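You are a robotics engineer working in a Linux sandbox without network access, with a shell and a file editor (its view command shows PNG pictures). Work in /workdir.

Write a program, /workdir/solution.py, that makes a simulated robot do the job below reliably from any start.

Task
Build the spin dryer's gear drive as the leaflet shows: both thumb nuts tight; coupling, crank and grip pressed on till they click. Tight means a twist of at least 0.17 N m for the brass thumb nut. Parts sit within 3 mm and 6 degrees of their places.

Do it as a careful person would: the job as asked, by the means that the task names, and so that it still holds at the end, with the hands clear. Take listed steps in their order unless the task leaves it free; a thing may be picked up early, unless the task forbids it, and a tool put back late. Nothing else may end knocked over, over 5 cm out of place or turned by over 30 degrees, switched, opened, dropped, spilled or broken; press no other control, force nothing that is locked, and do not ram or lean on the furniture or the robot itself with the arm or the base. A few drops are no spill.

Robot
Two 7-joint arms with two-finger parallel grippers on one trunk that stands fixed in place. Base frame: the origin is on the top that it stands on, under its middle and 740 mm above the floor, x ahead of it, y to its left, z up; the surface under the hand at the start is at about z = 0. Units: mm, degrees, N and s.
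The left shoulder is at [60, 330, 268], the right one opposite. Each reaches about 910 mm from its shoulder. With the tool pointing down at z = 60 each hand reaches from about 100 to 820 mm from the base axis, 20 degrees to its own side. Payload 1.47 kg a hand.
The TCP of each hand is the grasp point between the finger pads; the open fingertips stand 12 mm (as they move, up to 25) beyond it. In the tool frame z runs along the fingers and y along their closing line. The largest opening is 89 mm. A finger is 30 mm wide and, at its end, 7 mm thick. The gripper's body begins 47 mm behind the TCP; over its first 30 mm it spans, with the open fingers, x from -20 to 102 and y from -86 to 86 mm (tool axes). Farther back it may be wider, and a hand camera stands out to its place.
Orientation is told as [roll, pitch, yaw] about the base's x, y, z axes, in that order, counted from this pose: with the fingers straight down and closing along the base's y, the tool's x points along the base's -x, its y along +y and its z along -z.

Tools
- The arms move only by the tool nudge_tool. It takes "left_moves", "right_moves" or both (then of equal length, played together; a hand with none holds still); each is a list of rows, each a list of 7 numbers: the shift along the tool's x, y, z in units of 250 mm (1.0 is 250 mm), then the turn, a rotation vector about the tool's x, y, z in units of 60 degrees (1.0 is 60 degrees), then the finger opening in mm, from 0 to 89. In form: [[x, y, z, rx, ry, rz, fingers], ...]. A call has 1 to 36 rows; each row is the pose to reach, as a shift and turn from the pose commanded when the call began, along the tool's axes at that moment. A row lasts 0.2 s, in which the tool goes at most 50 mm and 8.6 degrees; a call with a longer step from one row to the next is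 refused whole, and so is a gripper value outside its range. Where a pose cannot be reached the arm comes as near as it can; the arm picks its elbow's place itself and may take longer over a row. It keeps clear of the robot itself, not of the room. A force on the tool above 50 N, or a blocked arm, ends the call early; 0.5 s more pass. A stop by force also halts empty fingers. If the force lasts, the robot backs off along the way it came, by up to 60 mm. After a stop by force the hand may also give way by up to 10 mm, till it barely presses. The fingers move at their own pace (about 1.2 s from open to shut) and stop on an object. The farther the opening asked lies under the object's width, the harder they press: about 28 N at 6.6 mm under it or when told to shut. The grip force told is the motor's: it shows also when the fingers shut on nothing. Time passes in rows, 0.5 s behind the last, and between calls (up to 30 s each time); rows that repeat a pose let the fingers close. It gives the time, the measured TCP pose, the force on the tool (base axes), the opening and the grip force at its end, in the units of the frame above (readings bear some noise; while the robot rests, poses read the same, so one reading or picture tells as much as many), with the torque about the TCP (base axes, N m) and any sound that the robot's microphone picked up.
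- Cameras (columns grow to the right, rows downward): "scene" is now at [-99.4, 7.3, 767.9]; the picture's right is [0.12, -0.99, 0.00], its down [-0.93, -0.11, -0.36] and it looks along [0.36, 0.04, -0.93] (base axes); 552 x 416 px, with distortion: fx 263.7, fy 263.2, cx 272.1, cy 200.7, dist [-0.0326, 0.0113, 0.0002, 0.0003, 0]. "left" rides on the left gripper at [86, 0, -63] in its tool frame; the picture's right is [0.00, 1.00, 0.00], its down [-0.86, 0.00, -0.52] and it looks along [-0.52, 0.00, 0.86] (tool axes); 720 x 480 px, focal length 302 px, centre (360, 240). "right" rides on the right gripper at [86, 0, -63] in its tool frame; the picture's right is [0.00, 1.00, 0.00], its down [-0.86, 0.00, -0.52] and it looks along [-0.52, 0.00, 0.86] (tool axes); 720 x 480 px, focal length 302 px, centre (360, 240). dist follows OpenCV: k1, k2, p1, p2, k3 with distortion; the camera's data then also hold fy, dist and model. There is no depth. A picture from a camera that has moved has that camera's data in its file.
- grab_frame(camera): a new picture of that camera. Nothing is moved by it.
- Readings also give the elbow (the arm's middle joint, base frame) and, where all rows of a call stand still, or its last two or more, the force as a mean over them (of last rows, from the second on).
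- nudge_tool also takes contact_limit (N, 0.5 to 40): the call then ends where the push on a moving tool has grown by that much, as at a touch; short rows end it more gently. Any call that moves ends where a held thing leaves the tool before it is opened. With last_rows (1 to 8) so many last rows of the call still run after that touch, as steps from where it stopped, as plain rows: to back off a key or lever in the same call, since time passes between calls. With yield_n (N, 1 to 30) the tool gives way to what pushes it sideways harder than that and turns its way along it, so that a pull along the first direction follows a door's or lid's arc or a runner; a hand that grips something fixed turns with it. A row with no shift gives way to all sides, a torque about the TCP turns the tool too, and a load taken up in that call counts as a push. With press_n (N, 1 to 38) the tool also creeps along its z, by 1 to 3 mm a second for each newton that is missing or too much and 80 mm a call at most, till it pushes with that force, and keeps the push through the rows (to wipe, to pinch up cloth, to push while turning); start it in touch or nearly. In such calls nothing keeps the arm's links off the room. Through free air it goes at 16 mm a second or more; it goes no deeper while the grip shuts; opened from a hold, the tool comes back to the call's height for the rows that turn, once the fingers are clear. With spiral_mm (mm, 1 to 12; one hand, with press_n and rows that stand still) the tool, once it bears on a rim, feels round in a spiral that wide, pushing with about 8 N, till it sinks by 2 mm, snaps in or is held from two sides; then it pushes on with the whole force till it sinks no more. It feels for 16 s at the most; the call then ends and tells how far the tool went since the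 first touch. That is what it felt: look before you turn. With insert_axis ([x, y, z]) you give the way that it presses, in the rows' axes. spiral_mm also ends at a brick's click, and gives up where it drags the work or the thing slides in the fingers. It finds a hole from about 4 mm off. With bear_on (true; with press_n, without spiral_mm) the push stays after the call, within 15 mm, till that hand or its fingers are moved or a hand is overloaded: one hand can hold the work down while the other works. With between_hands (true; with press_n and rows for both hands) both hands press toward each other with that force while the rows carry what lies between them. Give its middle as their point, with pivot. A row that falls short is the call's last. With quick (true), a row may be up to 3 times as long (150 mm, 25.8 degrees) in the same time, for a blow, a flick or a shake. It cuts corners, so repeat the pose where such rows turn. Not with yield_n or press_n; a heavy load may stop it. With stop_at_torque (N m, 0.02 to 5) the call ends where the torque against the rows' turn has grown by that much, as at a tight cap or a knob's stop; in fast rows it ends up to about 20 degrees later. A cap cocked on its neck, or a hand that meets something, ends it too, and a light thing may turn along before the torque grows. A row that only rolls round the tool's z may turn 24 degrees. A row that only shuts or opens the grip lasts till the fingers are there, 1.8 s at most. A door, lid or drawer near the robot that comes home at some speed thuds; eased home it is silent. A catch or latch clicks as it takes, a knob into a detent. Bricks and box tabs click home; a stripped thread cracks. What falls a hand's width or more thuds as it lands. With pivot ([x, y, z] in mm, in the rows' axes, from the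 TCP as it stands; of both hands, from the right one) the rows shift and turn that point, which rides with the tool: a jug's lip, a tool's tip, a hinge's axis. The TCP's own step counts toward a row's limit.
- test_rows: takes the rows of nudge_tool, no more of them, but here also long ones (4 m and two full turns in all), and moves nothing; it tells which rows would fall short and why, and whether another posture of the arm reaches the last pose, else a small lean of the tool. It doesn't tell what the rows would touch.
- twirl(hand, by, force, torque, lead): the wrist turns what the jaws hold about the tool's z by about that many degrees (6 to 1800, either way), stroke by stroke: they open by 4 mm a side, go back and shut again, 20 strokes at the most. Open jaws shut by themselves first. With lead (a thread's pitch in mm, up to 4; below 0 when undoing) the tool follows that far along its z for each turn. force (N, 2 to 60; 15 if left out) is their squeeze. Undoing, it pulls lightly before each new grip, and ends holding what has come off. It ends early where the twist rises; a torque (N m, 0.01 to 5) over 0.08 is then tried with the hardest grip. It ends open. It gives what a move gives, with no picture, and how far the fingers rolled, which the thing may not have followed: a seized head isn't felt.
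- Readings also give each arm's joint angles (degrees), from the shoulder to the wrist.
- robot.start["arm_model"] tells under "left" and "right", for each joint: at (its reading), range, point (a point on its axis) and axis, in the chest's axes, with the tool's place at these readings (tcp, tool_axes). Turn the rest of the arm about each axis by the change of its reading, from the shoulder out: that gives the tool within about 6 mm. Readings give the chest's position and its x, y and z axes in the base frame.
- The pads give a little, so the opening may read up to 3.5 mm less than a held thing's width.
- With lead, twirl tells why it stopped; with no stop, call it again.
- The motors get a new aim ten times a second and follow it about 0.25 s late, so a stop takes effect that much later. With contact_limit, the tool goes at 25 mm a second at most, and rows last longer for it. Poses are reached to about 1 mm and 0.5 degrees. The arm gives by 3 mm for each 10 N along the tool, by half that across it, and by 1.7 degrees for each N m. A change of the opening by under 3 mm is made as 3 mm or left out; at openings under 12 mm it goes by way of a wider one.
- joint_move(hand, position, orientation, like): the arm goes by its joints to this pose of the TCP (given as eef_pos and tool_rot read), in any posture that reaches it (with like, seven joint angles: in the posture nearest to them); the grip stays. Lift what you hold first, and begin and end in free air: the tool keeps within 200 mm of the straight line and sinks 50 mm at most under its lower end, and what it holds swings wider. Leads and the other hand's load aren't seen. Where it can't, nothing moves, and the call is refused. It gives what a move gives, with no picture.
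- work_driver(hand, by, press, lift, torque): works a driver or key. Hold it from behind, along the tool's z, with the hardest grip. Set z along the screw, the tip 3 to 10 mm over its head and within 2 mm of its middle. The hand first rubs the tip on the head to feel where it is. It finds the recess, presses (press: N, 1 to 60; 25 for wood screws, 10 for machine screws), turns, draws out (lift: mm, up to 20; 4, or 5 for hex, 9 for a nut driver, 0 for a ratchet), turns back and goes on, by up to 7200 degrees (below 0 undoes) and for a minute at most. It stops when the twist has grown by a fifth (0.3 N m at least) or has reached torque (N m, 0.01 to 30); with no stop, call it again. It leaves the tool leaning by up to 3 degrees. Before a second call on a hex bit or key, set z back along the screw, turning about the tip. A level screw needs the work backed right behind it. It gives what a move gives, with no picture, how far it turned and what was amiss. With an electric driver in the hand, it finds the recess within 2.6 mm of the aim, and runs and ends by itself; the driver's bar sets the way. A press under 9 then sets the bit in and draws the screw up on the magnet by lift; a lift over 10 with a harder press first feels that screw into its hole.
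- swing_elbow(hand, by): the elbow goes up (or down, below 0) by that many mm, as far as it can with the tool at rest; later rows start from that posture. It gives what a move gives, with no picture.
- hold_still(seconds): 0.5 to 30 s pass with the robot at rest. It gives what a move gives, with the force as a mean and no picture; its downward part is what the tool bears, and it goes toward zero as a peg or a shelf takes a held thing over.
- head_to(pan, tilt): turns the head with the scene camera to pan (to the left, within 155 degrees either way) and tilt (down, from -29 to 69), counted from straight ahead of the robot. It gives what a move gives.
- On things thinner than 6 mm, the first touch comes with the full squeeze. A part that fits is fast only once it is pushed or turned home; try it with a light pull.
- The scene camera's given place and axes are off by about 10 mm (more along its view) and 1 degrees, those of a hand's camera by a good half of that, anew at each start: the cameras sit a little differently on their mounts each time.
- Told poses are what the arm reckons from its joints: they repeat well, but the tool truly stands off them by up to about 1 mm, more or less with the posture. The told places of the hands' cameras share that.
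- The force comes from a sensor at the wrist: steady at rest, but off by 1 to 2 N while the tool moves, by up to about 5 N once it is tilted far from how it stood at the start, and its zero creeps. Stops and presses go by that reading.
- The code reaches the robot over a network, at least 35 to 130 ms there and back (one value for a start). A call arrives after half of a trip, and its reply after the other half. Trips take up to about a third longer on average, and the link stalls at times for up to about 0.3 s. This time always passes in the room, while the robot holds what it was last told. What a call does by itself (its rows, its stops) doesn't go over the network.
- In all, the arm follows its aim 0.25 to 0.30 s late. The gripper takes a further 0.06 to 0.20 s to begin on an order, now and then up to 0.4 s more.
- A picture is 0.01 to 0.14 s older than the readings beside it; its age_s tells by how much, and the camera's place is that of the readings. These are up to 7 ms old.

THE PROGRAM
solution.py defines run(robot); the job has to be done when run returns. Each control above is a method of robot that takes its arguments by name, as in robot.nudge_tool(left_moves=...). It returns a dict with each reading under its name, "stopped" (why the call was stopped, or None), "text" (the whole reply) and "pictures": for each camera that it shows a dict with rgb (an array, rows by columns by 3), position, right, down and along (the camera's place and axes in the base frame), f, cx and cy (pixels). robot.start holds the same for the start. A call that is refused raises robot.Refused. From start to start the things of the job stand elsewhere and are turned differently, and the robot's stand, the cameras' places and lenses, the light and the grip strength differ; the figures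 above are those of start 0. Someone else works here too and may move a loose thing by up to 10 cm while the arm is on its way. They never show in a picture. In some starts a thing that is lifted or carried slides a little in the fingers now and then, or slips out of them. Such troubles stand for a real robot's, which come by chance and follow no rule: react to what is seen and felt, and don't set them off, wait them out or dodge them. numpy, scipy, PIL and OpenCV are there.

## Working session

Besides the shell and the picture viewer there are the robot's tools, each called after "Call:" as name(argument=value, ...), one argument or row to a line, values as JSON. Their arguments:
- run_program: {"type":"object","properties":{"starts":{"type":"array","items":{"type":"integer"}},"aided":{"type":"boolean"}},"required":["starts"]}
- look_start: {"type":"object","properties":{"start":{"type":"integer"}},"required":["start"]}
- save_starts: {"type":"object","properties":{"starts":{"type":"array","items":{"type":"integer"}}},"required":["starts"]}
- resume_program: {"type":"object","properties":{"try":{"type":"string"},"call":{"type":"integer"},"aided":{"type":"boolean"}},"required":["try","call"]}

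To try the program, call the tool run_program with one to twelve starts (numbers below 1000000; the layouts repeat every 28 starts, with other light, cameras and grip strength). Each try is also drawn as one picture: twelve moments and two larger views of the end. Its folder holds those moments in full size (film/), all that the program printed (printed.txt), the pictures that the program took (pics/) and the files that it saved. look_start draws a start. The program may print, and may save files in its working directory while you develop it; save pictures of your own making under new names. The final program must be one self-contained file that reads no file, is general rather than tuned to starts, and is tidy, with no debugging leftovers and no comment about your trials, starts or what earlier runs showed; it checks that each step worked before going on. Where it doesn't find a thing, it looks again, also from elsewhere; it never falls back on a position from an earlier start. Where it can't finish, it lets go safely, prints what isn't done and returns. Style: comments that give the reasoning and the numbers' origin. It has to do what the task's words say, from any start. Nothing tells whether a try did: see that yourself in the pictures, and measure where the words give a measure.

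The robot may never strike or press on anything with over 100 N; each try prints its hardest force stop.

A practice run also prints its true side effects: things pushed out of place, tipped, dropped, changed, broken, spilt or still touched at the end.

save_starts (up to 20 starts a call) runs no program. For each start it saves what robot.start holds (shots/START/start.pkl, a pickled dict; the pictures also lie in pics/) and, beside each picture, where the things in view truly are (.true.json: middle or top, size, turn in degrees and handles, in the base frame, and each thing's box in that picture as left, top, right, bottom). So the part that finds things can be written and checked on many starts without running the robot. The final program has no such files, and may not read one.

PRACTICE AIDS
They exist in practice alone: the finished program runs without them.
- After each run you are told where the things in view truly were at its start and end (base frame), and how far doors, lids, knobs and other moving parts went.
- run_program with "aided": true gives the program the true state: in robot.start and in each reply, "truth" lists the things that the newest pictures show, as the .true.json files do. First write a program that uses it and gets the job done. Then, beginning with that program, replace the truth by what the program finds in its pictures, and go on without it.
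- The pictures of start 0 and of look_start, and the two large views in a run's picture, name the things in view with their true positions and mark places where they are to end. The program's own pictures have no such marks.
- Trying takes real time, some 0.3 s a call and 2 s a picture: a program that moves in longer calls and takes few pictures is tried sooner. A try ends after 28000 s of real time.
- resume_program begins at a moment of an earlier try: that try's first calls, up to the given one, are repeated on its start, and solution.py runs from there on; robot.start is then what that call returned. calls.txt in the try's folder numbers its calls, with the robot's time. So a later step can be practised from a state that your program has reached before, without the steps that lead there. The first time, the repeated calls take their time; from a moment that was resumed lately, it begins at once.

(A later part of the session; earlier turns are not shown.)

```bash
cd /workdir && ls runs | tail -8; grep -h "twirl" runs/01[3-6]*/log.txt | sort -u | cut -c1-420 | head -20; grep -h -A30 "MOUNT nut" runs/014_start6/log.txt | cut -c1-200 | head -14
```

```text
011_start6
012_start6
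013_start6
014_start6
015_start6
016_start6
017_start0
017_start1
#130 twirl hand=left by=360 lead=1.0 torque=0.05 | t276 270.5 26.1 90.2 / -0.5 -0.4 -32.4 F 0 -0.1 -0.1 Tz -0.01 w 36.0 0.1   fingers rolled: 360.0 | strokes: 3
#133 twirl hand=left by=720 lead=1.0 torque=0.05 | t356 271.7 25.2 80.3 / -0.3 0 -31.4 F 0.1 -0.4 -0.4 Tz 0.0 w 35.6 0.0   fingers rolled: 720.0 | strokes: 6
#135 twirl hand=left by=720 lead=1.0 torque=0.05 | t416 271.2 25.3 77.7 / 0.4 0.1 148.2 F 0.3 0.2 -0.2 Tz 0.0 w 35.6 0.0   fingers rolled: 720.0 | strokes: 6
#137 twirl hand=left by=720 lead=1.0 torque=0.05 | t458 271.3 24.7 77.2 / 0.2 0.5 56.5 F 0.1 -0.4 -0.2 Tz 0.0 w 35.6 0.1  STOP the twist at the wrist rose to the torque asked for fingers rolled: 367.0 | strokes: 6 | stopped: the twist at the wrist rose to the torque asked for
#139 twirl hand=left by=180 lead=1.0 torque=0.25 | t482 271.4 25 77.5 / 0.2 0.8 56 F 0.3 -0.4 -0.1 Tz 0.01 w 36.8 0.1  STOP the twist at the wrist rose to the torque asked for fingers rolled: 133.0 | strokes: 3 | stopped: the twist at the wrist rose to the torque asked for
#165 twirl hand=left by=360 lead=1.0 torque=0.2 | t530 272.2 24 77.3 / 0.5 0 115.7 F 0.2 -0.4 -0.2 Tz 0.01 w 37.6 0.0  STOP the twist at the wrist rose to the torque asked for fingers rolled: 0.0 | strokes: 2 | stopped: the twist at the wrist rose to the torque asked for
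#167 twirl hand=left by=360 lead=1.0 torque=0.3 | t544 271.7 23.7 77.2 / 0.2 0 90.9 F -0.1 0 -0.2 Tz 0.02 w 36.8 0.0  STOP the twist at the wrist rose to the torque asked for fingers rolled: 21.0 | strokes: 2 | stopped: the twist at the wrist rose to the torque asked for
#169 twirl hand=left by=360 lead=1.0 torque=0.45 | t583 271.7 24.5 77.4 / 0.5 -0.2 92.1 F 0 -0.3 -0.1 Tz 0.01 w 36.4 0.0   fingers rolled: 360.0 | strokes: 4
#171 twirl hand=left by=360 lead=1.0 torque=0.7 | t611 271.5 25.1 77.3 / 0 -0.5 100.6 F 0.2 -0.4 -0.1 Tz 0.02 w 36.8 0.0  STOP it turns too hard, or the strokes slip, at about 0.38 N m fingers rolled: 132.0 | strokes: 4 | stopped: it turns too hard, or the strokes slip, at about 0.38 N m
#173 twirl hand=left by=360 lead=1.0 torque=1.0 | t639 271.5 24.5 77.1 / -0.1 -0.2 93.1 F -0.3 -0.4 -0.1 Tz 0.01 w 37.6 0.1  STOP it turns too hard, or the strokes slip, at about 0.54 N m fingers rolled: 148.0 | strokes: 4 | stopped: it turns too hard, or the strokes slip, at about 0.54 N m
MOUNT nut 150 [  11.   11.   11.   11.   11.   11.   11.   11.   11.   11.   11.   11.   11.   11.   11.   11.   11.   11.    6.    3. -999. -999.    4.    7.]
#121 joint hand=left | t244 233.5 -314.6 170.7 / 0.2 0.1 74.7 F 0 -0.6 -0.4 Tz -0.01 w 24.0 27.9 q 74 44 2 63 -1 73 -30  
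#122 joint hand=left | t246 287.4 -160.4 205 / -0.2 0.2 111.2 F -0.2 -0.4 -0.7 Tz 0.0 w 24.0 28.3 q 65 14 0 103 0 63 -4  
#123 joint hand=left | t248 270.7 26 170.4 / 0.4 0 148.2 F -0.3 -0.4 -0.6 Tz -0.01 w 24.0 28.2 q 54 -15 1 143 1 52 23  
#124 joint hand=left | t249 270.8 25.3 116.2 / 0.4 0 148.1 F 0.3 -0.8 -0.6 Tz 0.0 w 24.0 27.6 q 53 -9 2 147 1 42 22  
#125 nudge l4[-0.5 -0.5 13.2 0 0.1 0 0] | t250 270.8 26.4 102.8 / 0.4 0 148.1 F -0.1 -0.1 -0.6 Tz 0.0 w 24.0 28.0   
#126 grab_ camera=left 
  held [-0.15  0.02 28.23] [-0.62  0.17  0.01] (0.716762953819048, 306)
   TRUTH nut [271.0, 26.0, 81.0] 74.0 0 [75.0, 88.0]
   TRUTH nut [489.0, -273.0, 7.0] 137.0 0 [0.0, 13.0]
  base [293.31 -60.91  -0.09] yaw -76.7 tilt 0.0 (0.7549287476961386, 500)
#127 nudge l8[2.3 -0.1 9.8 0 0.1 0.1 0] | t254 272.8 25.4 93.9 / 0.4 0 148.1 F 0.2 -0.3 -0.7 Tz -0.01 w 24.0 28.4   
  aim [272.76  25.21  89.04] at [272.8  25.4  93.9]
#128 nudge l6[0.1 0.1 7.9 0 0.1 0.1 0] contact_limit=4 | t255 272.5 24.9 90.4 / 0.4 0.2 148.1 F -0.5 0 0.2 Tz 0.0 w 24.0 27.6  STOP row 4 (left hand): touch 
```

```bash
cd /workdir && grep -h -A22 "MOUNT coupling" runs/01[56]_start6/log.txt | grep -v "TRUTH\|grab\|joint" | cut -c1-330 | head -14; grep -h -A22 "MOUNT crank" runs/016_start6/log.txt | grep -v "grab\|joint" | cut -c1-330; grep -h "spiral\|above seat" runs/014_start6/log.txt | cut -c1-330
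```

```text
MOUNT coupling 75 [  11.   11.   11.   11.   11.   11.   11.   11.   11.   10.    8.    4.    2. -999.    2.    4.    8.   10.   11.   11.   11.   11.   11.   11.]
#186 nudge l4[0.1 0.4 12.8 0.1 0.1 -0.2 0] | t678 299.7 -99.7 108.7 / -0.3 0 179.8 F 0.4 -0.3 0 Tz 0.01 w 22.0 28.4   
  held [ 1.11  0.08 28.56] [-0.    0.11  0.  ] (0.5930399901153726, 280)
  base [292.41 -60.67  -0.72] yaw -77.0 tilt 0.1 (0.4664248944753951, 688)
#188 nudge l7[0.7 -0.2 10 0 -0.3 0.6 0] | t682 300 -99.2 98.7 / -0.2 -0.5 179.4 F 0 -0.2 -0.5 Tz 0.02 w 22.0 27.5   
  aim [300.4  -99.44  87.74] at [300.  -99.2  98.7]
#189 nudge l9[0.5 0.3 14 0.1 0.2 0.2 0] contact_limit=4 | t683 300.7 -99.6 94.8 / -0.2 -0.5 179.4 F 0.1 -0.3 -0.6 Tz 0.02 w 22.0 28.6  STOP row 5 (left hand): touch 
  above seat 7.057347061186846 side [ 0.3  -0.16]
#190 nudge l3[0 0 0 0 0 0 0] press_n=8 spiral_mm=2 | t701 299.9 -100.1 92.2 / -0.2 -0.2 178.2 F 0.8 0.4 6.9 Tz 0.02 w 22.0 27.9   the left tool went since the first touch: [-0.8, 0.1, -1.6]
  above seat 4.4573470611868515 side [-0.5  -0.66]
#191 nudge l10[0 0 0 0 0 0 0] press_n=15 | t703 300.8 -100.1 91.6 / 0 0.1 179.2 F -0.1 1.9 15.2 Tz 0.01 w 22.0 28.0   
  pressed 15 3.857347061186843
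#193 nudge l10[0 0 0 0 0 0 0] press_n=25 | t706 300.9 -100.2 84.8 / 0.2 0.1 179.3 F -2.2 6.7 24.2 Tz 0.02 w 21.6 27.9   heard: snap
  pressed 25 -2.942652938813154
MOUNT crank 161.6 [9.]
#237 nudge r4[0.2 0.3 13.2 -0.2 0.1 0 0] | t776 283.8 -31.3 123.3 / 0.4 -0.1 -96.1 F 0.1 0.2 0.1 Tz -0.01 w 24.8 28.1   
  held [ 0.67  0.85 26.64] [-0.01 -0.35 -0.25] (0.5886350424463636, 728)
   TRUTH crank [287.0, -3.0, 115.0] -96.0 0 [95.0, 134.0]
  base [292.34 -58.72   2.17] yaw -76.5 tilt 0.2 (0.7955865146799891, 706)
#239 nudge r7[1.4 0.5 9.7 0.4 0 0 0] | t779 284.3 -30.3 113.9 / -0.2 0.3 -96.1 F 0.1 0.2 0.1 Tz -0.01 w 24.8 27.9   
  aim [284.47 -29.95 101.59] at [284.3 -30.3 113.9]
#240 nudge r10[0.3 0.2 15.3 -0.2 -0.4 0 0] contact_limit=4 | t781 285 -29.3 101.2 / -0.2 -0.2 -96.1 F -0.3 0.1 1.1 Tz -0.01 w 24.8 28.0  STOP row 9 (right hand): touch 
  above seat -0.3865717682524661 side [0.53 0.65]
#241 nudge r10[0 0 0 0 0 0 0] press_n=15 | t784 284.9 -27.9 99.6 / -0.2 -0.2 -96.1 F -5.1 -4 16.2 Tz -0.02 w 24.8 28.0   heard: snap
  pressed 15 -1.9865717682524746
   TRUTH crank [289.0, 1.0, 90.0] -96.0 2 [69.0, 110.0]
#243 nudge r10[0 0 0 0 0 0 0] press_n=25 | t787 285 -26.9 95.4 / -0.2 0.1 -96 F -7.3 -4.8 23.1 Tz -0.02 w 24.8 27.9   
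  pressed 25 -6.186571768252463
   TRUTH crank [289.0, 1.0, 89.0] -96.0 3 [69.0, 110.0]
#245 nudge r10[0 0 0 0 0 0 0] press_n=35 | t790 285.2 -24.9 77.7 / 0.1 0.3 -96 F -11.3 -4 34.9 Tz -0.09 w 24.4 27.3   
  pressed 35 -23.886571768252466
  above seat 22.068402174850213 side [0.33 0.14]
#17 nudge l3[0 0 0 0 0 0 0] press_n=8 spiral_mm=2 | t29 300.1 -99.7 52 / 0.1 0.3 -165.2 F -0.5 -0.2 0.9 Tz 0.01 w 12.4 28.3  STOP row 3 (left hand): it sank and bears again, or is held from two sides the left tool went since the first touch: [-0.9, 0.6, -22.6]
  above seat -0.6315978251497896 side [-0.37  0.24]
  above seat 30.933331662739285 side [-0.11  0.39]
#42 nudge r3[0 0 0 0 0 0 0] press_n=8 spiral_mm=2 | t91 293.3 -66.1 58.9 / 0.1 0 132.5 F 0.5 -3.1 9.1 Tz 0.02 w 12.0 28.1   the right tool went since the first touch: [-0.2, 0.3, -0.3]
  above seat -0.16666833726071673 side [-0.41  0.89]
  above seat 27.001446373946095 side [-0.07 -0.14]
#61 nudge r3[0 0 0 0 0 0 0] press_n=8 spiral_mm=2 | t139 288.1 -20.9 65 / 0.1 0 -91.8 F -2.7 0.5 8.8 Tz -0.01 w 0.0 21.6   the right tool went since the first touch: [1.9, 0.9, 0.0]
  above seat 27.10144637394609 side [1.83 0.76]
  above seat 16.328245468237483 side [0.53 0.51]
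#83 nudge r3[0 0 0 0 0 0 0] press_n=8 spiral_mm=2 | t178 284.1 -31.6 76.3 / -0.4 0.5 -133.3 F -0.3 1 0.5 Tz 0.01 w 14.0 27.7  STOP row 3 (right hand): it sank and bears again, or is held from two sides the right tool went since the first touch: [-3.3, -2.9, -19.1]
  above seat -2.6717545317625166 side [-1.97 -1.29]
  above seat 0.09375356042514227 side [ 0.3  -0.58]
  above seat 1.3629066620712393 side [-0.26 -0.31]
```

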